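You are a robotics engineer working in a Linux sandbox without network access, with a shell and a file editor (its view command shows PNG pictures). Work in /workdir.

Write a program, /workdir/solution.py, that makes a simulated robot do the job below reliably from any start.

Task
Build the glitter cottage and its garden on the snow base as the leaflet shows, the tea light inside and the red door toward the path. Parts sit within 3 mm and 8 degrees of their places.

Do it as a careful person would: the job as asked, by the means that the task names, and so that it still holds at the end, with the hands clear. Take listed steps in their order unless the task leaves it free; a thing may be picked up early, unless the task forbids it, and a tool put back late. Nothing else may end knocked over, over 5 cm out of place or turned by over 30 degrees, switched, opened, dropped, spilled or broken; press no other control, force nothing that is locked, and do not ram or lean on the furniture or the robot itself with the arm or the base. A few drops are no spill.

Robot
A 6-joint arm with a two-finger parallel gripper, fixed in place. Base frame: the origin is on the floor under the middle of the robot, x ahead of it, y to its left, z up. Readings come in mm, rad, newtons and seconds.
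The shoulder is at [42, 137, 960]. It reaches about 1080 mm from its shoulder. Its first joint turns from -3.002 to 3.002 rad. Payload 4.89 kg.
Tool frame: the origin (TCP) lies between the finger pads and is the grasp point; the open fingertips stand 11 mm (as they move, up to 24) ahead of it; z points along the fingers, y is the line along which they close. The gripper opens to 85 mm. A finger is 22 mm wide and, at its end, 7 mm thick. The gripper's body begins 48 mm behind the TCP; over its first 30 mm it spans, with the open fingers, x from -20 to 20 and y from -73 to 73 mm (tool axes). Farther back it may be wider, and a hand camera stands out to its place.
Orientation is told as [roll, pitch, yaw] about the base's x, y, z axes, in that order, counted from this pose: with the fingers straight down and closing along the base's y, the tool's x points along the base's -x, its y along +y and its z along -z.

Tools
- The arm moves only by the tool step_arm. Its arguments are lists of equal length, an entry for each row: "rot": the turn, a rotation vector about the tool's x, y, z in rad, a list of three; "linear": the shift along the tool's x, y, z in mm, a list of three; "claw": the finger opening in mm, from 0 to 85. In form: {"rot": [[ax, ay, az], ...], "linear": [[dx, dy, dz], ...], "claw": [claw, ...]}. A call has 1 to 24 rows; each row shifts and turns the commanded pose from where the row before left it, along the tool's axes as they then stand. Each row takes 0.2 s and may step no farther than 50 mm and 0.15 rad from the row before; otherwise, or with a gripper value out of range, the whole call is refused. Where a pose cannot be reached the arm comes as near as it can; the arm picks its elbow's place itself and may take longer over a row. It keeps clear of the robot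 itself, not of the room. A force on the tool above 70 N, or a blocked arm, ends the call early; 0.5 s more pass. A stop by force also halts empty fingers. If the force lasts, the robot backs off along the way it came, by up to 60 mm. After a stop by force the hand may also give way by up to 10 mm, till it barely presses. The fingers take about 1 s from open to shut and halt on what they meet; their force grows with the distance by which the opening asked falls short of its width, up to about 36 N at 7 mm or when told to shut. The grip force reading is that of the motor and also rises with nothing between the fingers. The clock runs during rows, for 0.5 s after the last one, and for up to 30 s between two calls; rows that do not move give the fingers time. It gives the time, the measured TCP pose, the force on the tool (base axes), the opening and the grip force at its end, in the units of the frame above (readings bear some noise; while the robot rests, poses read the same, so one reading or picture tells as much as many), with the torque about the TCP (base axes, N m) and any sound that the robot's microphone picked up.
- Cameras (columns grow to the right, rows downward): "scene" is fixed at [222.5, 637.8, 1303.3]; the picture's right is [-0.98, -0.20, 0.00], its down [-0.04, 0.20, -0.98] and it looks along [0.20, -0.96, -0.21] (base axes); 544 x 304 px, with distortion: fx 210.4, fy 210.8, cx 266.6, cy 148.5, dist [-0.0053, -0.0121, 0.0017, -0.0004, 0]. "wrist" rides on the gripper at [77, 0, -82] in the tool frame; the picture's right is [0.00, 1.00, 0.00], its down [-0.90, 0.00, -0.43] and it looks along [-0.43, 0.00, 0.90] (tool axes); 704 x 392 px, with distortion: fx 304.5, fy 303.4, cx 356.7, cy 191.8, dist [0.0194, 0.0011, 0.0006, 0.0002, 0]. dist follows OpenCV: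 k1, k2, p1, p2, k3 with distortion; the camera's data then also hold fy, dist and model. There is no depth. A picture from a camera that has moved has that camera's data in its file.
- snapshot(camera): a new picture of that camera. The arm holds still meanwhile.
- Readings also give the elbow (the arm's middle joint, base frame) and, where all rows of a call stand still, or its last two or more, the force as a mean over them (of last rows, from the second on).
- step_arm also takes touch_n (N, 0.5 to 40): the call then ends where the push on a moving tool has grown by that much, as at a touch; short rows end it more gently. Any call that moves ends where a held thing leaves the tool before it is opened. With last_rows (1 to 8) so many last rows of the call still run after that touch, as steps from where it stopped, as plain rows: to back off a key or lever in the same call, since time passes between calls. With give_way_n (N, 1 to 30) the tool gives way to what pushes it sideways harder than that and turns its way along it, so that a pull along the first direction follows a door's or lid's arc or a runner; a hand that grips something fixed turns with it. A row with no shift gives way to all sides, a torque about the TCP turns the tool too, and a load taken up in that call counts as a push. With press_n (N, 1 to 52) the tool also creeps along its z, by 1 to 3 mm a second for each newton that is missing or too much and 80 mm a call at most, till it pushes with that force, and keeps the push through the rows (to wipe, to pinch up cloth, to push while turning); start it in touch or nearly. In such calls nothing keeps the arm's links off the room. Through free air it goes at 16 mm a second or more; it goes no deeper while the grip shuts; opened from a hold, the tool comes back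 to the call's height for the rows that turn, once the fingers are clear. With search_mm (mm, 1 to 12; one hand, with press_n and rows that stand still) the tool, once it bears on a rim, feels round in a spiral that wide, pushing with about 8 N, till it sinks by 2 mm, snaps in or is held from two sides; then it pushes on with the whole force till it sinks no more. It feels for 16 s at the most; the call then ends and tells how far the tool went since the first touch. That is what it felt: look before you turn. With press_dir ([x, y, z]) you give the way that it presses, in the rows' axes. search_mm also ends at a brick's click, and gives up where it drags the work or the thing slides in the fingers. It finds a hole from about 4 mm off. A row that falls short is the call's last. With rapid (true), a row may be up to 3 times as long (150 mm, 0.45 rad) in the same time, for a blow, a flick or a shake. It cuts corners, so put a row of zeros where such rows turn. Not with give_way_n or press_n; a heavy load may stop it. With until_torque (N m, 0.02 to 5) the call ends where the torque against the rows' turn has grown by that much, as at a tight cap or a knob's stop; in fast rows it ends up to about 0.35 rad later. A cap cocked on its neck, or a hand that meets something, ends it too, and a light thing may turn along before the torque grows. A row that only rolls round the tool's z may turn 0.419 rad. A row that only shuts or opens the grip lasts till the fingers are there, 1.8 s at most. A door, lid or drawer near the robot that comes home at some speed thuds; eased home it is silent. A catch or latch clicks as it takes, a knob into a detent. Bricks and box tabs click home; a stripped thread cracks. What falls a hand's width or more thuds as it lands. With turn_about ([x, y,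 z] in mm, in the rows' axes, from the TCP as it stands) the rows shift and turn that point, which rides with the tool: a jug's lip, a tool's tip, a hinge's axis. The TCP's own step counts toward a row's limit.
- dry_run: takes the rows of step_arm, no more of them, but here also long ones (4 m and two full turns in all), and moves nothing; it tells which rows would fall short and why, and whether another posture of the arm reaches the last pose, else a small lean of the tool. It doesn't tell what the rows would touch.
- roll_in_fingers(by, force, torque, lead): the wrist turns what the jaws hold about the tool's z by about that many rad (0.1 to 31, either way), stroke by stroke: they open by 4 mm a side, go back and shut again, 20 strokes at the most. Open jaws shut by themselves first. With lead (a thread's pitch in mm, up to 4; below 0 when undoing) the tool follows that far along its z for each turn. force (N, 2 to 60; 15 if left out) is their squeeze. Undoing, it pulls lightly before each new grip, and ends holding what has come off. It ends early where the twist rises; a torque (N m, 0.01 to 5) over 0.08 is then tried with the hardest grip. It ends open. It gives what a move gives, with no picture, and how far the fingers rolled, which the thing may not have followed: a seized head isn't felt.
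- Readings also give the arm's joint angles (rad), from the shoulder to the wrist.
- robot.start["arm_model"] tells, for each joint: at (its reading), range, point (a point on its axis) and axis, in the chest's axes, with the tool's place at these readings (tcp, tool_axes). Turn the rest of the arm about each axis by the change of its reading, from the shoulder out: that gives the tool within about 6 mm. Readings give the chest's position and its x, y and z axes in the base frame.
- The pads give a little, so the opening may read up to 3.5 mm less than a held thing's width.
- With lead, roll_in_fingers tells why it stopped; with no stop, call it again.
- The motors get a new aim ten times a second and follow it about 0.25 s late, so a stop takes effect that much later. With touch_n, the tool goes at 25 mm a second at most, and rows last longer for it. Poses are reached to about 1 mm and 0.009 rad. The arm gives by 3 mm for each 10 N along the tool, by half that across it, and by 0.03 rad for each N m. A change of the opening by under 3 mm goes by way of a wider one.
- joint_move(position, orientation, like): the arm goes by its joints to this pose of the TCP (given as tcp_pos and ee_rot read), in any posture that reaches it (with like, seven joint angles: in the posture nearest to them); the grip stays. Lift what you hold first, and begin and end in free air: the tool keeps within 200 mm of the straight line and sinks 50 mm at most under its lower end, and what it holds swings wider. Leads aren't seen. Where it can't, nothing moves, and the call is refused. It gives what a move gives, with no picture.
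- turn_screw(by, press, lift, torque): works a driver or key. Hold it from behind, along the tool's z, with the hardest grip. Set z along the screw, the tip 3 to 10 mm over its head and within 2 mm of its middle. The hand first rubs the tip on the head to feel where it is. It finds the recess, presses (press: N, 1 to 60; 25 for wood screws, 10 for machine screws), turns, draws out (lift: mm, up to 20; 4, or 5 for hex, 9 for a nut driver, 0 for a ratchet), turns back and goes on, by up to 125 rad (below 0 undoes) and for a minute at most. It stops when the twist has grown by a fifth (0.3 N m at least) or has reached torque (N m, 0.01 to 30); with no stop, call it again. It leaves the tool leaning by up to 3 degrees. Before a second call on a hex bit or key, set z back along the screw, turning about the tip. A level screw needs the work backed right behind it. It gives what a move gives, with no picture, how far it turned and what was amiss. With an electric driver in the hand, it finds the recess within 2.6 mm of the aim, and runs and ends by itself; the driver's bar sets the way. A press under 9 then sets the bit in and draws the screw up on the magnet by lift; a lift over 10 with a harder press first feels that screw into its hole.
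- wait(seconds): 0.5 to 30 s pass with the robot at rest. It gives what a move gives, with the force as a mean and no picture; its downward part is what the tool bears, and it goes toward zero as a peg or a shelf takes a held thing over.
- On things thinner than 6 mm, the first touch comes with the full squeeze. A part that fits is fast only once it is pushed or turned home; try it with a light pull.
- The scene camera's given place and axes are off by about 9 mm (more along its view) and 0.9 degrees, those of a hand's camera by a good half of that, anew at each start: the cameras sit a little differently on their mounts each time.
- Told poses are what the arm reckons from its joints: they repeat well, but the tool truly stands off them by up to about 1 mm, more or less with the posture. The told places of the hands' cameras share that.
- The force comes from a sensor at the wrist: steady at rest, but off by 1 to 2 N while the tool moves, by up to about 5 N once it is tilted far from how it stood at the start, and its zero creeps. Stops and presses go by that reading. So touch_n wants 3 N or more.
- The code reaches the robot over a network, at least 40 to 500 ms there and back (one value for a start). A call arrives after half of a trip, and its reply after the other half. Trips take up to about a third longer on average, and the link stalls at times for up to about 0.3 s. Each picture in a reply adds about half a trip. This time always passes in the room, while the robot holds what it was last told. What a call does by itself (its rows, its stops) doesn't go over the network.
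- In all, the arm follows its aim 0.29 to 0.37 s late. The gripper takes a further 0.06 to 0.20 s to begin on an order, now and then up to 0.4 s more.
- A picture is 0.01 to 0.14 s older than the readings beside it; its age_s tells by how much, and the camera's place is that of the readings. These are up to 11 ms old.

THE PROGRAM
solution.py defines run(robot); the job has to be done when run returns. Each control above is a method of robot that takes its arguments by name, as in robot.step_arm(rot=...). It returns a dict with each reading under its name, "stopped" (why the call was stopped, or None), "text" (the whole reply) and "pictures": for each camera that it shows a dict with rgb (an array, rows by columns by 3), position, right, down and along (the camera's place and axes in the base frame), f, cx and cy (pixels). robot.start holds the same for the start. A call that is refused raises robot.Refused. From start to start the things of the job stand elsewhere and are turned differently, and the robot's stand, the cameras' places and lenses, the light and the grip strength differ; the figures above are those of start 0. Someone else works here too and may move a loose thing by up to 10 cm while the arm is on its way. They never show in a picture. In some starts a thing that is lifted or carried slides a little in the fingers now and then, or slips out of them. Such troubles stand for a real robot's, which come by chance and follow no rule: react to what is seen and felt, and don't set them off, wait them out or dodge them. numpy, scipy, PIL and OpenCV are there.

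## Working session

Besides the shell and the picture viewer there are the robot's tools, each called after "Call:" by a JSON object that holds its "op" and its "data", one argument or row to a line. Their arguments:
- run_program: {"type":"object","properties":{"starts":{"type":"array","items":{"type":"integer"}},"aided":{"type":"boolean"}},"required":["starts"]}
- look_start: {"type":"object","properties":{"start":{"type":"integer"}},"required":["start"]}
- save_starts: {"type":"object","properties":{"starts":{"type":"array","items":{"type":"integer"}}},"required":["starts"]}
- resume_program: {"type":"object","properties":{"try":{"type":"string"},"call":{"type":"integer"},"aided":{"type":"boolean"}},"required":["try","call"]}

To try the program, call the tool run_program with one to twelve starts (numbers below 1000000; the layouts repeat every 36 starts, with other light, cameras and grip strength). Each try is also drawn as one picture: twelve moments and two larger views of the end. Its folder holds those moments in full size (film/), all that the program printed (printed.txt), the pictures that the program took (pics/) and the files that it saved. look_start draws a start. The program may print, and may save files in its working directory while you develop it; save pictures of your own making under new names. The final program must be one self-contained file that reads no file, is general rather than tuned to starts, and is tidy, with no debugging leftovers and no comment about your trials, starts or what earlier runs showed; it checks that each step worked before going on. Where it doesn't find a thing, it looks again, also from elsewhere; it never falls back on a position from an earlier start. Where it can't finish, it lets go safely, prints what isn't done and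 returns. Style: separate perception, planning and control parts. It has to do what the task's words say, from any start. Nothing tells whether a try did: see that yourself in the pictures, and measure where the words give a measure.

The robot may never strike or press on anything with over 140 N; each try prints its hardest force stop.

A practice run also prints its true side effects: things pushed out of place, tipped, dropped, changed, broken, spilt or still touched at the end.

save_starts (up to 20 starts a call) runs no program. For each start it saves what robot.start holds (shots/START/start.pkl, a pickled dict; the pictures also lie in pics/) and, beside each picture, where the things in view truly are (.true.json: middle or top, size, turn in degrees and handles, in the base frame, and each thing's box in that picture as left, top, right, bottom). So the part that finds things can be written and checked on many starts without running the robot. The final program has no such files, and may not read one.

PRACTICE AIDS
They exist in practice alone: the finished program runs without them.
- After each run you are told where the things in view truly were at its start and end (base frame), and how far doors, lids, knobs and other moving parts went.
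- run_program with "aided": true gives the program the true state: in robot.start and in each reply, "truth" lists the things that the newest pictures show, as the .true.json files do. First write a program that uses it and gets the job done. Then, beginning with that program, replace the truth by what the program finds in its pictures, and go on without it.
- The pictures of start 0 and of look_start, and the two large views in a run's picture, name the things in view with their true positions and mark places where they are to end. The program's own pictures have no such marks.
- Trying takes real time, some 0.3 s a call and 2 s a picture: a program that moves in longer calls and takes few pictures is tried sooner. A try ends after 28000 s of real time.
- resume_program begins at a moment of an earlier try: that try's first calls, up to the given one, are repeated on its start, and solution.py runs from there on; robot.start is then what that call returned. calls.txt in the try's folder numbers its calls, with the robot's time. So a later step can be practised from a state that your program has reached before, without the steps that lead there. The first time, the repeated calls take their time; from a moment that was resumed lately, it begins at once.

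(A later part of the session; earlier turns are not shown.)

```bash
cd /workdir; cat src/50_kin.py src/55_plan.py src/60_task.py
```

```text
# =============================================================================
# Planning
# =============================================================================

class Kinematics:
    """Closed-form kinematics of the six-joint arm, elbow up, from the robot's own model."""

    def __init__(self, start):
        model = start["arm_model"]
        points = np.array(model["point"]) + start["chest position"]
        lateral = heading(model["at"][0] + np.pi / 2)
        flat = points - np.outer((points - points[0]) @ lateral, lateral)
        self.origin = points[0]
        self.upper_arm = norm(flat[3] - flat[1])
        self.forearm = norm(flat[4] - flat[3])
        self.wrist_link = norm(flat[6] - flat[5] - np.array(model["axis"][6]) * (
            (flat[6] - flat[5]) @ model["axis"][6]))
        self.tool_length = (np.array(model["tcp"]) - model["point"][5]) @ model["axis"][6]
        self.side_offset = (points[5] - points[0]) @ lateral
        self.limits = np.array(model["range"])[[0, 1, 3, 4, 5, 6]]

    def solve(self, poses):
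        """For a stack of tool poses: joint angles, spare reach, and points along the arm."""
        poses = np.asarray(poses).reshape(-1, 4, 4)
        tool_x, tool_z = poses[:, :3, 0], poses[:, :3, 2]
        centre = poses[:, :3, 3] - self.tool_length * tool_z - self.origin
        radius = np.maximum(norm(centre[:, :2]), self.side_offset + 1)
        pan = np.arctan2(centre[:, 1], centre[:, 0]) - np.arcsin(self.side_offset / radius)
        radial = np.stack([np.cos(pan), np.sin(pan), 0 * pan], 1)
        lateral = np.cross(UP, radial)
        link = unit(np.cross(tool_z, lateral))
        wrist = centre - self.wrist_link * link - self.side_offset * lateral
        out, up = (wrist * radial).sum(1), wrist[:, 2]
        span = np.hypot(out, up)
        a, b = self.upper_arm, self.forearm
        bend = np.arccos(np.clip((span ** 2 - a * a - b * b) / (2 * a * b), -1, 1))
        lift = np.arctan2(out, up) - np.arctan2(b * np.sin(bend), a + b * np.cos(bend))
        pitch = lift + bend + np.arctan2(link[:, 2], (link * radial).sum(1))
        swing = np.arccos(np.clip((tool_z * lateral).sum(1), -1, 1))
        roll = np.arctan2((tool_x * np.cross(link, tool_z)).sum(1), -(tool_x * link).sum(1))
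        joints = np.stack([pan, lift, bend, pitch, swing, roll], 1)
        elbow = a * (np.sin(lift)[:, None] * radial + np.cos(lift)[:, None] * UP)
        links = dict(elbow=elbow + self.origin, wrist=wrist + self.origin, centre=centre + self.origin,
                     lateral=lateral, link=link)
        return joints, a + b - span, links

    def rotation(self, joints):
        pan, lift, bend, pitch, swing, roll = joints
        return (turn(UP * pan) @ turn([0, lift + bend - pitch, 0]) @ turn([np.pi / 2 - swing, 0, 0])
                @ FINGERS_DOWN @ turn(UP * roll))

    def reachable(self, poses, spare=6.0):
        joints, reach, _ = self.solve(poses)
        inside = (joints > self.limits[:, 0] + 0.06) & (joints < self.limits[:, 1] - 0.06)
        return inside.all(1) & (reach > spare)

    def sweep(self, a, b, step=40.0):
        """Poses from just after a up to b that turn the wrist the way its joints allow."""
        (first, last), _, links = self.solve([a, b])
        count = max(norm(b[:3, 3] - a[:3, 3]) / step, norm(np.diff(links["centre"], axis=0))[0] / step,
                    abs(last - first)[3:].sum() / 0.12, gap_between(a, b)[1] / 0.12, 1)
        poses = []
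        for share in np.linspace(0, 1, int(np.ceil(count)) + 1)[1:-1]:
            rotation = self.rotation(first + share * (last - first))
            position = links["centre"].T @ [1 - share, share] + self.tool_length * rotation[:, 2]
            position[2] = a[2, 3] + share * (b[2, 3] - a[2, 3])
            poses.append(frame(position, rotation))
        return poses + [b]



class Motion:
    """Chooses viewpoints and ways that the arm can reach and that keep clear of everything."""

    AMPLE = 25.0
    FLAT_GAIN = 4.0     # the heights of the table, the base and the rack are so much surer than other places

    def __init__(self, kinematics, scene):
        self.kinematics, self.scene = kinematics, scene
        self.brush = 0.0    # by how much the hand's generous shape may overlap light things, when there is no other way

    def arm_spheres(self, poses):
        """Centres of spheres of 50 mm radius that cover the wrist and the forearm."""
        links = self.kinematics.solve(poses)[2]
        centre, wrist, elbow, tool = links["centre"], links["wrist"], links["elbow"], poses[:, :3, 2]
        corner = centre - self.kinematics.wrist_link * links["link"]
        return np.stack([centre + 60 * tool, centre, centre - 25 * tool, (centre + corner) / 2, corner,
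                         corner - 25 * links["link"], (corner + wrist) / 2, wrist, wrist - 8 * links["lateral"]]
                        + [wrist + share * (elbow - wrist) for share in (0.15, 0.3, 0.5, 0.75, 1)], 1)

    def room(self, poses, bodies, obstacles):
        """For each pose of the hand, how near the arm and the bodies on it (solid, pose in hand) come to anything."""
        poses = np.asarray(poses).reshape(-1, 4, 4)
        spheres = self.arm_spheres(poses)
        room = np.minimum(self.AMPLE, self.scene.table.wall_room(spheres).min(1) - 50)
        for thing in obstacles:
            near = norm(spheres - thing.centre) < thing.solid.radius + 50 + self.AMPLE
            if near.any():
                np.minimum.at(room, near.nonzero()[0], thing.solid.distance(apply(inverse(thing.pose), spheres[near])) - 50)
        for solid, place in bodies:
            placed = poses @ place
            corners = solid.corners @ placed[:, :3, :3].transpose(0, 2, 1) + placed[:, None, :3, 3]
            room = np.minimum(room, self.scene.table.wall_room(corners).min(1))
            room = np.minimum(room, self.FLAT_GAIN * (corners[..., 2].min(1) - self.scene.table.height))
            low, high = corners.min(1) - self.AMPLE, corners.max(1) + self.AMPLE
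            for thing in obstacles:
                probes, back = apply(thing.pose, thing.solid.probes), inverse(thing.pose)
                flat = thing.solid in (self.scene.base.solid, self.scene.rack.solid)
                near = (low < probes.max(0)).all(1) & (high > probes.min(0)).all(1) & (room > 0)
                for index in near.nonzero()[0]:
                    inside = probes[((probes > low[index]) & (probes < high[index])).all(1)]
                    gap = min(solid.distance(apply(inverse(placed[index]), inside)).min(initial=self.AMPLE),
                              thing.solid.distance(apply(back, corners[index])).min())
                    room[index] = min(room[index], self.FLAT_GAIN * gap if flat else gap + self.brush)
        return room

    def bodies(self, opening, held=None):
        """The hand, and the held part as (part, its pose in the hand)."""
        return [(hand_shape(round(opening)), np.eye(4))] + ([(held[0].solid, held[1])] if held else [])

    def passable(self, poses, bodies, obstacles, margin):
        if not self.kinematics.reachable(poses, 3).all():
            return False
        turning = abs(np.diff(self.kinematics.solve(poses)[0], axis=0))
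        return turning.max(initial=0) < 1 and (self.room(poses, bodies, obstacles) > margin).all()

    def exits(self, pose, bodies, obstacles, level):
        """Yields ways from a pose up to where the hand and its load are above a level."""
        lowest = min(apply(pose @ place, solid.corners)[:, 2].min() for solid, place in bodies)
        needed = max(0.0, level - lowest)
        margin = np.clip(self.room(pose, bodies, obstacles)[0] - 2, 0.5, 8)
        inward = unit((self.kinematics.origin - pose[:3, 3]) * [1, 1, 0])
        middle = unit((self.scene.table.point(-1.3, 0) - pose[:3, 3]) * [1, 1, 0])
        pulls = [0 * UP] + [way * length for length in (30, 70, 130, 220) for way in (inward, middle)]
        for extra, pull in itertools.product((0, 70), pulls):
            for share in (0.7, 0.35, 0.0) if pull.any() and needed else (0.0,):
                bend, end = raised(pose, share * needed), shifted(pose, UP * (needed + extra) + pull)
                way = [pose] + (line_of_poses(pose, bend, 20) if share else []) + line_of_poses(bend, end, 20)
                if self.passable(way[1:], bodies, obstacles, margin):
                    yield way
                    break

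    def crossings(self, start, goal, loaded):
        """Yields level ways between two poses; with a load also detours, and only such as stay over the table."""
        sweep = self.kinematics.sweep(start, goal, 30)
        if not loaded:
            yield sweep
            return
        table, side = self.scene.table, unit(np.cross(UP, goal[:3, 3] - start[:3, 3]))
        least = min(70, table.margin(np.array([start[:3, 3], goal[:3, 3]])).min() - 5)
        for detour, way in itertools.product((0, 40, -40, 80, -80, 130, -130), (line_of_poses(start, goal, 30), sweep)):
            shares = np.linspace(0, 1, len(way) + 1)[1:]
            bulges = detour * np.minimum(1, 3 * np.minimum(shares, 1 - shares))
            corners = [start] + [shifted(pose, side * bulge) for pose, bulge in zip(way, bulges)]
            poses = [pose for a, b in zip(corners, corners[1:]) for pose in line_of_poses(a, b, 20, 0.13)]
            if table.margin(np.array(poses)[:, :3, 3]).min() > least:
                yield poses

    def route_above(self, level, start, goal, bodies, obstacles, tries, margin):
        """Poses that lead up from the start, across above a level, and down to the goal; or None."""
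        outs, ins = (self.exits(pose, bodies, obstacles, level) for pose in (start, goal))
        ways_out, ways_in = [], []
        for _ in range(tries):
            ways_out += itertools.islice(outs, 1)
            ways_in += itertools.islice(ins, 1)
            pairs = [(out, back) for out in ways_out[-1:] for back in ways_in] + [
                (out, back) for out in ways_out[:-1] for back in ways_in[-1:]]
            for out, back in pairs:
                ends = self.room([out[-1], back[-1]], bodies, obstacles) - 2
                for crossing in self.crossings(out[-1], back[-1], len(bodies) > 1):
                    away = norm(np.array(crossing)[:, None, :3, 3] - [out[-1][:3, 3], back[-1][:3, 3]])
                    if self.passable(crossing, bodies, obstacles, np.minimum(margin, (ends + away / 8).min(1))):
                        return out[1:] + out[-1:] + crossing + back[::-1]
        return None

    def route(self, start, goal, opening, held=None):
        """Poses that lead from start to goal: over the top of everything, or with a load as low as is safe; or None."""
        bodies, obstacles = self.bodies(opening, held), self.scene.things(*([held[0]] if held else []))
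        top = self.scene.table.height + HOUSE_HEIGHT + 20
        if held:
            top = max([top - 70] + [part.corners[:, 2].max() + 20 for part in obstacles if isinstance(part, Part)])
        for level in [*np.arange(self.scene.table.height + 30, top - 10, 20)] * bool(held) + [top]:
            route = self.route_above(level, start, goal, bodies, obstacles, 14 if level == top else 1, 15)
            if route:
                return route
        return None

    def viewpoints(self, target, distances, tilts, mount, headroom):
        """Reachable, clear poses of the empty hand from which the camera looks at a target."""
        poses, hand, table = [], hand_shape(WIDE_OPEN), self.scene.table
        for distance, tilt, azimuth, roll in itertools.product(distances, tilts, turns(12) + table.yaw, turns(8)):
            sight = heading(azimuth) * np.sin(tilt) - UP * np.cos(tilt)
            rotation = turn(sight * roll) @ hand_rotation(azimuth, tilt - CAMERA_SLANT)
            pose = frame(target - sight * distance - rotation @ mount[:3, 3], rotation)
            if rotation[2, 2] < -0.62 and apply(pose, hand.corners)[:, 2].min() > table.height + headroom:
                poses.append(pose)
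        poses = np.reshape(poses, (-1, 4, 4))
        poses = poses[self.comfortable(poses, 15)]
        return poses[self.room(poses, self.bodies(WIDE_OPEN), self.scene.things()) >= self.AMPLE]

    def overlook(self, eye, target, mount):
        """The hand's pose with the camera at eye, or as near to it as the arm gets, looking at the target."""
        for _ in range(30):
            sight = target - eye
            yaw = self.scene.table.yaw + np.clip(wrap(np.arctan2(sight[1], sight[0]) - self.scene.table.yaw), -0.6, 0.6)
            rotation = hand_rotation(yaw, np.arctan2(sight @ heading(yaw), -sight[2]) - CAMERA_SLANT)
            pose = frame(eye - rotation @ mount[:3, 3], rotation)
            if self.comfortable(pose, 15)[0]:
                break
            eye = eye + 15 * unit((self.kinematics.origin - eye) * [1, 1, 0.3])
        return pose

    def comfortable(self, poses, spare=5.0):
        """Whether poses are reached with something to spare in every joint."""
        joints = self.kinematics.solve(poses)[0]
        return self.kinematics.reachable(poses, spare) & (abs(joints[:, 5]) < 2.85) & (abs(joints[:, 4] - np.pi / 2) < 1.1)

    def strain(self, hands, shape, rises, obstacles, spare=5.0):
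        """For poses of the hand, and the ways up from them: a cost for tight reach and room; inf where it fails."""
        hands = np.asarray(hands)
        lifted = [hands.copy() for _ in rises]
        cost = np.zeros(len(hands))
        for poses, rise in zip(lifted, rises):
            poses[:, :3, 3] += rise * way_up(hands)
            cost[~self.comfortable(poses, spare)] = np.inf
        for poses in lifted:
            live = np.isfinite(cost)
            if live.any():
                room = self.room(poses[live], [(shape, np.eye(4))], obstacles)
                reach = self.kinematics.solve(poses[live])[1]
                cost[live] = np.maximum(cost[live], np.where(room > 2, 8 / np.maximum(room, 1) + 3 / reach, np.inf))
        return cost


@dataclass(eq=False)
class Place:
    """A pose at which a part can be taken or let go."""
    pose: np.ndarray
    alike: int = 1          # in how many turns about its own z the part may be put here
    depth: float = 0.0      # how far it goes down in guides
    holder: Thing = None
    seat: Seat = None
    after: "Place" = None   # where it tips to when let go
    cost: float = 0.0
    strains: dict = field(default_factory=dict)


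@dataclass
class Transfer:
    """A part, how it is gripped, and the place and the pose that it is taken to."""
    part: Part
    grip: Grip
    place: Place
    goal: np.ndarray
    cost: float


def overhead(solid, pose, grip):
    """How far above a grip the fingertips are clear of the thing."""
    return max(45.0, apply(pose, solid.corners)[:, 2].max() - apply(pose, grip.middle)[2] + 17)


def resting(solid, rotation, spot):
    """The pose with this rotation in which a solid's middle is over a spot and its lowest corner as high."""
    corners = solid.corners @ rotation.T
    return frame(spot - np.r_[(rotation @ solid.centre)[:2], corners[:, 2].min()], rotation)


class Errand:
    """Plans the transfers of one part among given obstacles."""

    def __init__(self, motion, part, obstacles, spare=5.0):
        self.motion, self.scene, self.spare = motion, motion.scene, spare
        self.part, self.kind, self.obstacles = part, part.kind, obstacles

    def strain(self, place, row):
        """What each grip of a row costs at a place."""
        grip = row[0]
        if grip not in place.strains:
            top = max(overhead(self.kind.solid, place.pose, grip), place.depth + 30)
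            place.strains[grip] = self.motion.strain([place.pose @ turn.pose for turn in row], hand_shape(
                grip.ajar, round(grip.width)), (0, 20, top), self.obstacles, self.spare)
        return place.strains[grip]

    def along(self, row, taking, place):
        """The cheapest transfer to a place by a grip of this row, each of which costs so much to take."""
        steps = np.arange(0, len(row), len(row) // place.alike)
        costs = taking[:, None] + self.strain(place, row)[(np.arange(len(row))[:, None] + steps) % len(row)]
        index, step = np.unravel_index(costs.argmin(), costs.shape)
        goal = spun(place.pose, turns(len(row))[steps[step]])
        return Transfer(self.part, row[index], place, goal, costs.min() + place.cost)

    def between(self, source, place):
        """The cheapest transfer from one place to another, or None."""
        best, ceiling = None, np.inf
        for row in self.kind.rows:
            costs = np.array([grip.cost + 2 * self.part.failed_grips.count(grip) for grip in row])
            if costs.min() + place.cost + 0.7 < ceiling and (row[0].precise or not place.seat):
                costs += self.strain(source, row)
                if np.isfinite(costs).any():
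                    transfer = self.along(row, costs, place)
                    if transfer.cost < ceiling:
                        best, ceiling = transfer, transfer.cost
        return best

    def seat_place(self, seat):
        base = self.scene.base
        return Place(base.pose @ seat.pose, self.kind.alike, seat.depth, base, seat)

    def spots(self, avoid=(), count=8):
        """Roomy spots on the table that the arm reaches with ease, the best first, each with a cost."""
        table = self.scene.table
        spots = np.array([table.point(*shares) for shares in itertools.product(np.linspace(-1, 1, 27), np.linspace(-1, 1, 37))])
        room = np.min([thing.solid.distance(apply(inverse(thing.pose), spots + UP * rise)) - 50 * (thing in avoid)
                       for thing in self.obstacles + list(avoid) for rise in (6, 22)], axis=0)
        room = np.minimum(room, table.margin(spots) - 35) - norm(self.kind.solid.high - self.kind.solid.low) / 2 * 0.8
        far = norm((spots - self.motion.kinematics.origin)[:, :2])
        costs = np.where(room > 8, 25 / np.clip(room, 8, 80), np.inf) + (
            np.maximum(far - 820, 0) + np.maximum(520 - far, 0) + np.maximum(170 - table.wall_room(spots), 0)) / 100
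        costs += norm(spots - self.part.centre) / 1500
        for _ in range(count):
            best = costs.argmin()
            if np.isfinite(costs[best]):
                yield spots[best], costs[best]
                costs[norm(spots - spots[best]) < 55] = np.inf

    def stops(self, avoid=()):
        """Places on the way to a seat, in three tiers: upright, half way up, and lying as the part lies now."""
        kind, solid, rack = self.kind, self.kind.solid, self.scene.rack
        spots, tiers = list(self.spots(avoid)), ([], [], [])
        if kind.flat:
            for groove, tier in itertools.product(GROOVES if rack.pose is not None else (), (0, 1)):
                corner_first = turn([0, tier * np.pi / 2 + 0.04, 0])
                pose = rack.pose @ resting(solid, corner_first, np.array([0, groove, RACK_FLOOR]))
                if self.part.at(raised(pose, 10)).gap([thing for thing in self.obstacles if thing is not rack], 10) > 6:
                    tiers[tier].append(Place(pose, 2, RACK_GROOVE_DEPTH, rack))
        else:
            for spot, cost in spots:
                standing = Place(upright(*spot, yaw_of(self.scene.base.pose)), kind.sides, cost=cost)
                tiers[0].append(standing)
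                tiers[1].extend(Place(resting(solid, turn(UP * yaw) @ turn([0, 0.5, 0]), spot), kind.sides,
                                      after=standing, cost=cost) for yaw in turns(8) if kind in (TEA_LIGHT, ROOF))
        rotation = self.part.pose[:3, :3]
        axis = 1 if kind.flat else np.argmax(abs(rotation[2]))
        level = swing(rotation[:, axis] * np.sign(rotation[2, axis]), UP) @ rotation
        if not self.part.standing:
            tiers[2].extend(Place(resting(solid, turn(UP * yaw) @ level, spot), cost=cost)
                            for spot, cost in spots[:3] for yaw in turns(8))
        return tiers

    def direct(self, seat):
        """The transfer straight to the seat, or None."""
        return None if self.part.faceless else self.between(Place(self.part.rest), self.seat_place(seat))

    def staged(self, seat):
        """The first of several transfers that end at the seat, or None."""
        here, goal, tiers = Place(self.part.rest), self.seat_place(seat), self.stops()

        @lru_cache(maxsize=None)
        def leads_on(place, tier):
            return bool(self.between(place.after or place, goal)) or any(
                self.between(place.after or place, stop) and leads_on(stop, lower)
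                for lower in range(tier) for stop in tiers[lower])

        for tier, stops in enumerate(tiers):
            for transfer in sorted(filter(None, (self.between(here, stop) for stop in stops)), key=lambda t: t.cost):
                if leads_on(transfer.place, tier):
                    return transfer
        return None

    def aside(self, avoid):
        """A transfer to anywhere away from these things, or None."""
        here = Place(self.part.rest)
        for stops in self.stops(avoid):
            transfers = list(filter(None, (self.between(here, stop) for stop in stops)))
            if transfers:
                return min(transfers, key=lambda transfer: transfer.cost)
        return None

    def held(self, grip, seat=None):
        """A transfer of the part as it is held: to the seat if one is given, else to any stop; or None."""
        row = [grip.spun(yaw) for yaw in turns(self.kind.sides)]
        taking = np.where(np.arange(len(row)) == 0, 0, np.inf)
        anyhow = (Place(resting(self.kind.solid, turn(UP * yaw) @ self.part.pose[:3, :3], spot))
                  for spot, _ in self.spots() for yaw in turns(8))
        places = [self.seat_place(seat)] if seat else itertools.chain(*self.stops(), anyhow)
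        return next((transfer for transfer in (self.along(row, taking, place) for place in places)
                     if np.isfinite(transfer.cost)), None)


@dataclass
class Slide:
    """The base or the rack, how it is gripped, and the pose that it is slid to."""
    thing: Thing
    grip: Grip
    goal: np.ndarray
    blockers: list


class Planner:
    """Chooses what to move next, and where to."""

    def __init__(self, motion):
        self.motion, self.scene = motion, motion.scene

    def errand(self, part, *ignored, spare=5.0):
        return Errand(self.motion, part, self.scene.things(part, *ignored), spare)

    def direct(self, parts, seat):
        return min(filter(None, (self.errand(part).direct(seat) for part in parts)), key=lambda t: t.cost, default=None)

    def staged(self, parts, seat):
        return next(filter(None, (self.errand(part).staged(seat) for part in parts)), None)

    def unblocking(self, parts, seat):
        """A transfer that takes a loose neighbour out of the way of a part or its seat, or None."""
        for part in parts:
            ends = [part, part.at(self.scene.base.pose @ seat.pose)]
            loose = [other for other in self.scene.parts if other.pose is not None and not other.home and other is not part]
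            near = sorted(loose, key=lambda other: other.gap(ends))[:4]
            for count in range(1, len(near) + 1):
                errand = self.errand(part, *near[:count])
                if errand.direct(seat) or errand.staged(seat):
                    return next(filter(None, (self.errand(other).aside(ends) for other in near[:count][::-1])), None)
        return None

    def slide_to(self, thing, goal):
        """How the base or the rack is slid to a goal, once the loose parts in its way are gone; or None."""
        scene, riders = self.scene, self.scene.riders(thing)
        way = [thing.at(pose) for pose in line_of_poses(thing.pose, goal, 12, 0.08)]
        others = scene.things(thing, *riders)
        blockers = [other for other in others if other.gap(way, 10) < min(6.0, other.gap([thing], 10) - 1)]
        if scene.table.margin(goal[:3, 3]) < 65 or any(not isinstance(part, Part) or part.holder for part in blockers):
            return None
        grips = BASE_GRIPS if thing is scene.base else RACK_GRIPS
        costs = np.zeros(len(grips))
        for pose in (thing.pose, goal):
            obstacles = scene.assembly(thing, pose)[1:] + [other for other in others if other not in blockers]
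            costs += [self.motion.strain([pose @ grip.pose], hand_shape(grip.ajar), (0, 25, 50), obstacles)[0] for grip in grips]
        return Slide(thing, grips[costs.argmin()], goal, blockers) if np.isfinite(costs.min()) else None

    def slide_till(self, thing, home, wanted, distances, yaws, modest):
        """The slide that takes the base or the rack least far from home, so that wanted(its pose) holds; or None."""
        moves = [(distance + 150 * abs(yaw) + 200 * (distance > modest), distance, angle, yaw) for distance in distances
                 for angle in np.linspace(np.pi / 2, 3 * np.pi / 2, 9)[:9 if distance else 1] for yaw in yaws]
        best, ceiling = None, np.inf
        for cost, distance, angle, yaw in sorted(moves):
            goal = spun(shifted(home, distance * heading(self.scene.table.yaw + angle)), yaw)
            slide = cost < ceiling and wanted(goal) and self.slide_to(thing, goal)
            if slide and cost + 50 * len(slide.blockers) < ceiling:
                best, ceiling = slide, cost + 50 * len(slide.blockers)
        return best

    def seats_in_reach(self, base_pose, spare):
        """Whether, with the base there, the hand gets to each seat once the seats before it are taken."""
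        scene = self.scene
        seated = [Part(seat.kind.name, seat.kind.solid, base_pose @ seat.pose, seat.kind) for seat in LEAFLET_ORDER]
        for crowded, (index, seat) in itertools.product((False, True), enumerate(LEAFLET_ORDER)):
            obstacles = [scene.base.at(base_pose), scene.leaflet] + seated[:index] if crowded else []
            errand, place = Errand(self.motion, seated[index], obstacles, spare), Place(seated[index].pose, depth=seat.depth)
            if not any(np.isfinite(errand.strain(place, row)).any() for row in seat.kind.rows if row[0].precise):
                return False
        return True

    def plates_in_reach(self, rack_pose, spare):
        """Whether, with the rack there, the plates that stand in it can go straight to their seats, each in its turn."""
        scene, rack = self.scene, self.scene.rack
        waiting = dict(zip(scene.riders(rack), scene.assembly(rack, rack_pose)[1:]))

        def in_reach(part, seat):
            others = [plate for other, plate in waiting.items() if other is not part]
            errand = Errand(self.motion, part, [scene.leaflet, rack.at(rack_pose)] + others, spare)
            return errand.between(Place(rack_pose @ inverse(rack.pose) @ part.rest), errand.seat_place(seat))

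        for seat in filter(lambda seat: not scene.is_filled(seat), LEAFLET_ORDER):
            parts = [part for part in waiting if part.kind is seat.kind and part.standing]
            taken = next((part for part in parts if in_reach(part, seat)), None)
            if parts and not taken:
                return False
            waiting.pop(taken, None)
        return True

    def base_slide(self, home):
        """A slide that brings all seats within reach; None if they are, or if there is none."""
        base = self.scene.base
        if self.seats_in_reach(base.pose, 9):
            return None
        return self.slide_till(base, home, lambda pose: self.seats_in_reach(pose, 13), (0, 15, 25, 35, 44, 60, 80),
                               np.radians((0, 7, -7, 14, -14, 21, -21)), modest=45)

    def rack_slide(self, home):
        """A slide that brings all plates within reach; None if they are, or if there is none."""
        rack = self.scene.rack
        if self.plates_in_reach(rack.pose, 5):
            return None
        return self.slide_till(rack, home, lambda pose: self.plates_in_reach(pose, 9), range(0, 150, 15),
                               np.radians((0, 8, -8, 16, -16, 25, -25)), modest=100)
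```

```bash
cd /workdir; cat src/78_hands.py src/80_job.py
```

```text
class Handling:
    """Picks parts up, puts them down, and slides the base and the rack; each checked by sight and by feel."""

    # Where to aim, beside the place that the pictures give, when a part has met the rim of its seat.
    # Along a slot, aims count away from the end that has touched.
    SLOT_AIMS = ((0, 0), (0.3, 0), (0.9, 0), (0.3, 0.4), (0.3, -0.4), (1.5, 0), (-0.6, 0), (2.1, 0), (0.6, 0.8), (0.6, -0.8))
    ROOF_AIMS = tuple((0, along) for along in (0, 0, 0.8, -0.8, 1.6, -1.6))
    GROOVE_AIMS = tuple((0, across) for across in (0, 0.6, -0.6, 1.2, -1.2, 1.8, -1.8, 2.4, -2.4))
    HOLE_AIMS = ((0, 0), (0, 0)) + tuple(0.6 * heading(angle)[:2] for angle in turns(6)[[0, 3, 1, 4, 2, 5]])
    HOVER = 4.5

    def __init__(self, cell):
        self.cell, self.arm, self.scene = cell, cell.arm, cell.scene
        self.wary = False

    def confirm_surroundings(self, view):
        """Something unexpected in view is worth a new survey, but not twice in a row."""
        self.wary = not self.wary and self.scene.changed(view)
        if self.wary:
            raise Surprise("something on the table has moved")

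    def confirm_held(self, view, clean):
        cell = self.cell
        if cell.grasp.measure(view, self.scene.things(cell.held), clean) < 0.25 and not cell.grasp.jammed:
            cell.grasp.jammed = True
            raise Trouble(f"the {cell.held.name} does not sit in the hand as it should")
        cell.expect()

    def reach_down(self, hand, grip, rise):
        """From above a pose of the hand, lines the open fingers up and goes down to it by feel."""
        arm, way = self.arm, way_up(hand)
        middle, closing = apply(inverse(grip.pose), grip.middle), unit(hand[:2, 1])
        self.cell.expect(arm.correct(shifted(hand, way * rise)))
        rise = (arm.pose - hand)[2, 3] / way[2]
        arm.settle(middle, apply(hand, middle) + way * rise,
                   np.array([np.array([-closing[1], closing[0]]) / 0.8, closing / 0.4]))
        tips = [apply(hand, fingers_shape(round(opening)).corners) for opening in (arm.claw, grip.width)]
        gap, shut_gap = ((corners[:, 2] - self.scene.floor(corners)).min() / way[2] for corners in tips)
        if not -1 < shut_gap < 3.5:
            return self.cell.expect(arm.shift(-way * rise, 8, touch_n=6))
        self.cell.expect(arm.shift(-way * (rise - 3), 8, touch_n=6))
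        arm.shift(-way * (3 + gap + 3), 0.6, touch_n=3)
        touched = arm.touched
        note("  floor", gap, (arm.pose - hand)[2, 3], touched, arm.force)  #DBG
        self.cell.expect(arm.shift(way * (gap if touched else gap + 3), 3, rest=2))

    def close_on(self, grip):
        """Shuts the fingers: hard on faces, and on a plate's edges only as hard as it takes to hold it."""
        self.arm.grip(grip.width - (3.5 if grip.edgewise else 9))
        if grip.edgewise and self.arm.reply["finger_force"] < 8:
            self.arm.grip(self.arm.claw - 3.1)

    def withdraw(self, rise):
        """Goes up and clear, as far as the arm gets."""
        self.arm.aim = self.arm.pose
        self.arm.shift(way_up(self.arm.pose) * rise, 8)

    def pick(self, part, grip):
        cell, arm, holder = self.cell, self.arm, part.holder
        lift = max(22, part.seat.depth + 8 if part.seat else 0)
        rise = overhead(part.solid, part.rest, grip)
        arm.claw = grip.ajar
        cell.travel(shifted(part.rest @ grip.pose, rise * way_up(part.rest @ grip.pose)))
        views = [cell.look()]
        for thing in filter(None, (holder, part)):
            cell.confirm(thing, views)
        self.confirm_surroundings(views[0])
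        if part.groove is not None:
            arm.claw = max(grip.ajar, 2 * abs(apply(inverse(part.rest), part.corners)[:, 1]).max() + 8)
        try:
            self.reach_down(part.rest @ grip.pose, grip, rise)
            views.append(cell.look())
            cell.confirm(part, views, 2)
            self.close_on(grip)
            note("  gripped", arm.opening, arm.reply["finger_force"], arm.force, off(part.rest @ grip.pose, arm.pose))  #DBG
            if not arm.holding or abs(arm.opening - grip.width) > 4:
                raise Trouble(f"the fingers did not close on the {part.name}")
        except Trouble:
            part.failed_grips.append(grip)
            arm.grip(max(grip.ajar, arm.opening))
            self.withdraw(rise)
            raise
        cell.grasp, part.holder, part.seat = Grasp(part, grip, arm.pose), None, None
        cell.grasp.measure(cell.look(), self.scene.things(part), clean=True, lifted=False)
        cell.expect(arm.shift(UP * lift, 5))
        view = cell.look()
        seen = cell.grasp.measure(view, self.scene.things(part), clean=True) > 0.25
        if not (seen and cell.grasp.firm) or holder and not self.scene.refit(holder, [view], 3):
            arm.shift(UP * -lift, 2, touch_n=5)
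            self.let_go(grip.ajar, rise + lift)
            self.scene.lose(part)
            raise Surprise(f"the {part.name} did not come up as it should")
        part.failed_grips.clear()

    def let_go(self, opening, rise):
        self.cell.grasp = None
        self.arm.grip(opening)
        self.withdraw(rise)

    def set_down(self):
        """Lowers the held part right where it is till it bears on something, and lets go."""
        self.lower(self.arm.pose[2, 3] - self.scene.table.height, 4)
        self.let_go(self.cell.grasp.grip.ajar, 80)

    def put(self, place, goal):
        """Takes the held part to a goal, which is given in the frame of the place's holder if it has one."""
        cell, arm, grasp, part, holder = self.cell, self.arm, self.cell.grasp, self.cell.held, place.holder

        def target():
            return holder.pose @ goal if holder else goal

        cell.travel(raised(target(), place.depth + 30) @ inverse(grasp.pose))
        view = cell.look()
        if holder:
            cell.confirm(holder, [view])
        self.confirm_held(view, clean=True)
        self.confirm_surroundings(view)
        opening = max(grasp.grip.ajar - 4, min(grasp.grip.width + 8, WIDE_OPEN))
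        hand = target() @ inverse(grasp.pose)
        if place.seat and not grasp.firm or not cell.motion.passable([hand], cell.motion.bodies(opening), self.scene.things(part), 0):
            raise Trouble(f"the {part.name} has slid too far in the fingers")
        try:
            if holder:
                self.insert(place, target)
            else:
                cell.expect(arm.correct(raised(hand, 22), 10))
                self.lower(40, 3)
        except Trouble:
            self.withdraw(place.depth + 30)
            raise
        part.pose, part.holder, part.seat = (place.after.pose if place.after else target()), holder, place.seat
        self.let_go(opening, max(place.depth + 30, overhead(part.solid, target(), grasp.grip)))
        view = cell.look()
        if holder:
            cell.confirm(holder, [view], 3)
        cell.confirm(part, [view], 4 if holder else 8)
        note("  seated", off(target(), part.pose))  #DBG

    def lower(self, distance, force):
        """Lowers the held part by this distance, or till it bears on something; tells whether it does."""
        self.cell.expect(self.arm.shift(UP * -distance, 1.2, touch_n=force, rest=3), touch_is_fine=True)
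        return self.arm.touched

    def line_up(self, place, target, aim):
        """Brings the held part just over its guides, by the pictures of both."""
        cell, arm, grasp, kind = self.cell, self.arm, self.cell.grasp, self.cell.held.kind
        for reach in (2, 1.5):
            view = cell.look()
            cell.confirm(place.holder, [view], reach)
            self.confirm_held(view, clean=False)
            axes = (place.holder.pose @ place.seat.pose if place.seat else place.holder.pose)[:2, :2].T
            hand = raised(target(), place.depth + self.HOVER) @ inverse(grasp.pose)
            distance, angle = gap_between(hand, arm.pose)
            if angle > 0.012 or distance > 2.5:
                cell.expect(arm.correct(hand, 10))
            heights = apply(target(), kind.solid.corners)[:, 2]
            foot = kind.solid.corners[heights < heights.min() + 0.5].mean(0)
            tolerance = (1, 0.2) if not place.seat else (0.3, 0.1) if kind.flat else (0.5, 0.5) if kind is ROOF else (0.18, 0.18)
            if not arm.settle(apply(grasp.pose, foot), apply(target(), foot) + np.r_[aim @ axes, 0],
                              axes / np.array(tolerance)[:, None]):
                break
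        cell.expect()

    def insert(self, place, target):
        """Lowers the held part into its guides; where it meets their rim, it lifts and aims again."""
        cell, arm, grasp, kind = self.cell, self.arm, self.cell.grasp, self.cell.held.kind

        def height():
            return (arm.pose @ grasp.pose - target())[2, 3]

        def hover(beside=0 * UP):
            return shifted(target(), beside + UP * (place.depth + self.HOVER)) @ inverse(grasp.pose)

        if not place.seat:
            cell.expect(arm.correct(raised(hover(5.5 * place.holder.pose[:3, 1]), 22), 10))
            if self.lower(22 + self.HOVER + 5, 2.5):
                note("  rail", height() - place.depth)  #DBG
                grasp.shift_by(arm.pose[2, :3] * (place.depth - height() - 0.5))
            cell.expect(arm.shift(UP * (place.depth + self.HOVER - height()), 2))
        cell.expect(arm.correct(hover(), 5, touch_n=5), touch_is_fine=True)
        aims = (self.GROOVE_AIMS if not place.seat else self.SLOT_AIMS if kind.flat
                else self.ROOF_AIMS if kind is ROOF else self.HOLE_AIMS)
        touched_end = 0
        for aim in np.array(() if arm.touched else aims):
            self.line_up(place, target, aim * [-touched_end or 1, 1])
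            cell.expect(arm.follow([], rest=2))
            free_force, free_torque = arm.force, arm.torque
            self.lower(height() - place.depth + 2.5, 12 if place.seat else 3)
            force = arm.force - free_force
            note("  entry", aim, height(), force, touched_end)  #DBG
            if force[2] < 2.5:
                self.lower(height() + 2, 6 if place.seat else 3)
                note("  down", height(), arm.force - free_force)  #DBG
                if height() < np.clip(place.depth - 3, 2.5, 7):
                    return
            elif kind.flat and place.seat and not touched_end:
                torque = arm.torque - free_torque + np.cross((arm.pose - target())[:3, 3], force)
                touched_end = np.sign(np.cross(UP, torque) @ (place.holder.pose @ place.seat.pose)[:3, 0])
            note("  JAM")  #DBG
            cell.expect(arm.shift(UP * (max(place.depth - height(), 0) + self.HOVER + 0.5), 2))
        grasp.jammed = True
        raise Trouble(f"the {cell.held.name} does not go into its place")

    def transfer(self, transfer):
        place = transfer.place
        goal = inverse(place.holder.pose) @ transfer.goal if place.holder else transfer.goal
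        if not self.cell.grasp:
            self.pick(transfer.part, transfer.grip)
        self.put(place, goal)

    def slide(self, slide):
        cell, arm, thing, grip = self.cell, self.arm, slide.thing, slide.grip
        arm.claw = grip.ajar
        cell.travel(raised(thing.pose @ grip.pose, 50))
        view = cell.look()
        cell.confirm(thing, [view])
        self.confirm_surroundings(view)
        try:
            self.reach_down(thing.pose @ grip.pose, grip, 50)
            self.close_on(grip)
            note("  slide grip", arm.opening, arm.reply["finger_force"], arm.force)  #DBG
            hold = inverse(thing.pose) @ arm.aim
            cell.expect(arm.follow([pose @ hold for pose in line_of_poses(thing.pose, slide.goal, 4, 0.025)], touch_n=15))
            note("  slid", arm.opening, arm.reply["finger_force"], arm.force)  #DBG
            self.scene.move(thing, slide.goal)
        finally:
            self.let_go(grip.ajar, 50)
        cell.confirm(thing, [cell.look()], 8)


# =============================================================================
# The job
# =============================================================================

class Job:
    """Fills the seats in the leaflet's order; after any trouble it looks at everything again and plans anew."""

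    PATIENCE = 30   # what may be spent on one seat: a move costs 1, a trouble 1 more, and an impasse 5 more

    def __init__(self, robot):
        self.cell = Cell(robot)
        self.scene = self.cell.scene
        self.planner = Planner(self.cell.motion)
        self.handling = Handling(self.cell)
        self.homes = {}
        self.calibrated = self.surveyed = self.inspected = False

    @property
    def open_seats(self):
        return [seat for seat in LEAFLET_ORDER if not self.scene.is_filled(seat)]

    def home(self, thing):
        return self.homes.get(thing, thing.pose)

    def transfer(self, transfer):
        note("  plan", transfer.part.name, transfer.cost, np.degrees(np.arccos(min(1, -transfer.grip.pose[2, 2]))), transfer.grip.width,  #DBG
             "seat" if transfer.place.seat else transfer.goal[:3, 3])  #DBG
        self.handling.transfer(transfer)

    def clear_away(self, part, away_from):
        transfer = self.planner.errand(part).aside([away_from])
        if not transfer:
            raise Impasse(f"the {part.name} is in the way of the {away_from.name}")
        self.transfer(transfer)

    def slide(self, slide):
        """Slides the base or the rack, or else first takes away one of the parts in its way."""
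        self.homes.setdefault(slide.thing, slide.thing.pose)
        if slide.blockers:
            return self.clear_away(slide.blockers[0], slide.thing.at(slide.goal))
        note("  plan slide", slide.thing.name, off(slide.thing.pose, slide.goal))  #DBG
        self.handling.slide(slide)

    def rack_return(self):
        """The slide that puts the rack back, if it was moved and is no longer needed nearer."""
        rack, home = self.scene.rack, self.home(self.scene.rack)
        distance, angle = gap_between(rack.pose, home)
        orderly = all(part.pose is not None and part.standing for part in self.scene.parts if part.kind.flat)
        if (distance > 8 or angle > 0.06) and orderly and self.planner.plates_in_reach(home, 8):
            return self.planner.slide_to(rack, home)
        return None

    def put_down(self, seat=None):
        """Takes the held part to the seat if it is gripped well enough for that, else to any safe place."""
        part, grasp = self.cell.held, self.cell.grasp
        errand = self.planner.errand(part)
        ready = seat and part.kind is seat.kind and grasp.grip.precise and grasp.firm and not (grasp.jammed or part.faceless)
        transfer = ready and errand.held(grasp.actual, seat) or errand.held(grasp.actual)
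        if not transfer:
            raise Impasse(f"there is no place to put the {part.name} down")
        self.transfer(transfer)

    def fill(self, seat):
        """Makes one move toward filling a seat. What has fallen, or lies on the base, comes first."""
        scene, planner = self.scene, self.planner
        loose = [part for part in scene.parts if part.pose is not None and not part.home]
        strays = [part for part in loose if scene.on_base(part)]
        parts = [part for part in loose if part.kind is seat.kind]
        if strays and strays[0] not in parts:
            return self.clear_away(strays[0], scene.base)
        parts = strays[:1] or [part for part in parts if not part.standing] or parts
        if not parts:
            raise Impasse(f"the {seat.kind.name} is not in sight")
        slide = self.rack_return() if scene.riders(scene.base) or strays else planner.base_slide(self.home(scene.base))
        if slide:
            return self.slide(slide)
        for part in parts:
            if part.faceless and part.standing:
                self.cell.find_nose(part)
        transfer = planner.direct(parts, seat)
        slide = not transfer and seat.kind.flat and parts[0].standing and planner.rack_slide(self.home(scene.rack))
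        if slide:
            return self.slide(slide)
        transfer = transfer or planner.staged(parts, seat) or planner.unblocking(parts, seat)
        if transfer:
            return self.transfer(transfer)
        slide = not strays and planner.base_slide(self.home(scene.base))
        if not slide:
            raise Impasse(f"the arm finds no way to bring the {seat.kind.name} to its place")
        self.slide(slide)

    def with_least_brush(self, move, seat):
        """Makes a move that leaves the hand full room; only where there is none, one that passes ever closer."""
        motion = self.cell.motion
        try:
            for motion.brush in (0.0, 3.0, 6.0):
                with contextlib.suppress(Impasse):
                    return move(seat)
            motion.brush = 9.0
            return move(seat)
        finally:
            motion.brush = 0.0

    def advance(self):
        """Does the next thing that there is to do."""
        seat = next(iter(self.open_seats), None)
        if not self.calibrated:
            self.cell.calibrate(self.cell.find_table())
            self.calibrated = True
        elif not self.surveyed:
            self.cell.survey()
            self.surveyed = True
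        elif self.cell.grasp:
            self.with_least_brush(self.put_down, seat)
        elif seat:
            self.with_least_brush(self.fill, seat)
        elif slide := self.rack_return():
            self.slide(slide)
        else:
            self.inspected = self.surveyed = self.cell.inspect()

    def build(self):
        """Works till the build has passed its inspection, or patience with one seat runs out. Gives the last trouble."""
        spent, reason = np.zeros(len(LEAFLET_ORDER) + 1), "too many moves"
        while not self.inspected:
            left = len(self.open_seats)
            if spent[left] >= self.PATIENCE:
                return reason
            if not spent[left]: note("==", self.open_seats[0].kind.name if left else "end", self.cell.arm.reply["clock"])  #DBG
            try:
                spent[left] += 1 if self.surveyed else 0.1
                self.advance()
            except (Trouble, ValueError) as trouble:
                note("TROUBLE", trouble, _tb.format_exc() if isinstance(trouble, ValueError) else "")  #DBG
                spent[left] += 5 if isinstance(trouble, Impasse) else 1
                self.surveyed &= bool(self.cell.grasp) and not isinstance(trouble, Surprise)
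                reason = str(trouble)
        return None

    def finish(self):
        """Sets down what is still held, and takes the hand away."""
        for step in (self.put_down, self.handling.set_down, self.cell.stand_clear):
            if self.calibrated and (self.cell.grasp or step == self.cell.stand_clear):
                with contextlib.suppress(Trouble):
                    step()

    def run(self):
        reason = self.build()
        self.finish()
        if reason:
            print(f"Stopped: {reason}.")
        for seat in self.open_seats:
            print(f"Not done: the {seat.kind.name} is not in its place.")
        rack = self.scene.rack
        if rack in self.homes and rack.pose is not None and gap_between(rack.pose, self.homes[rack])[0] > 30:
            print("Not done: the rack is not back where it stood.")


def run(robot):
    Job(robot).run()
```

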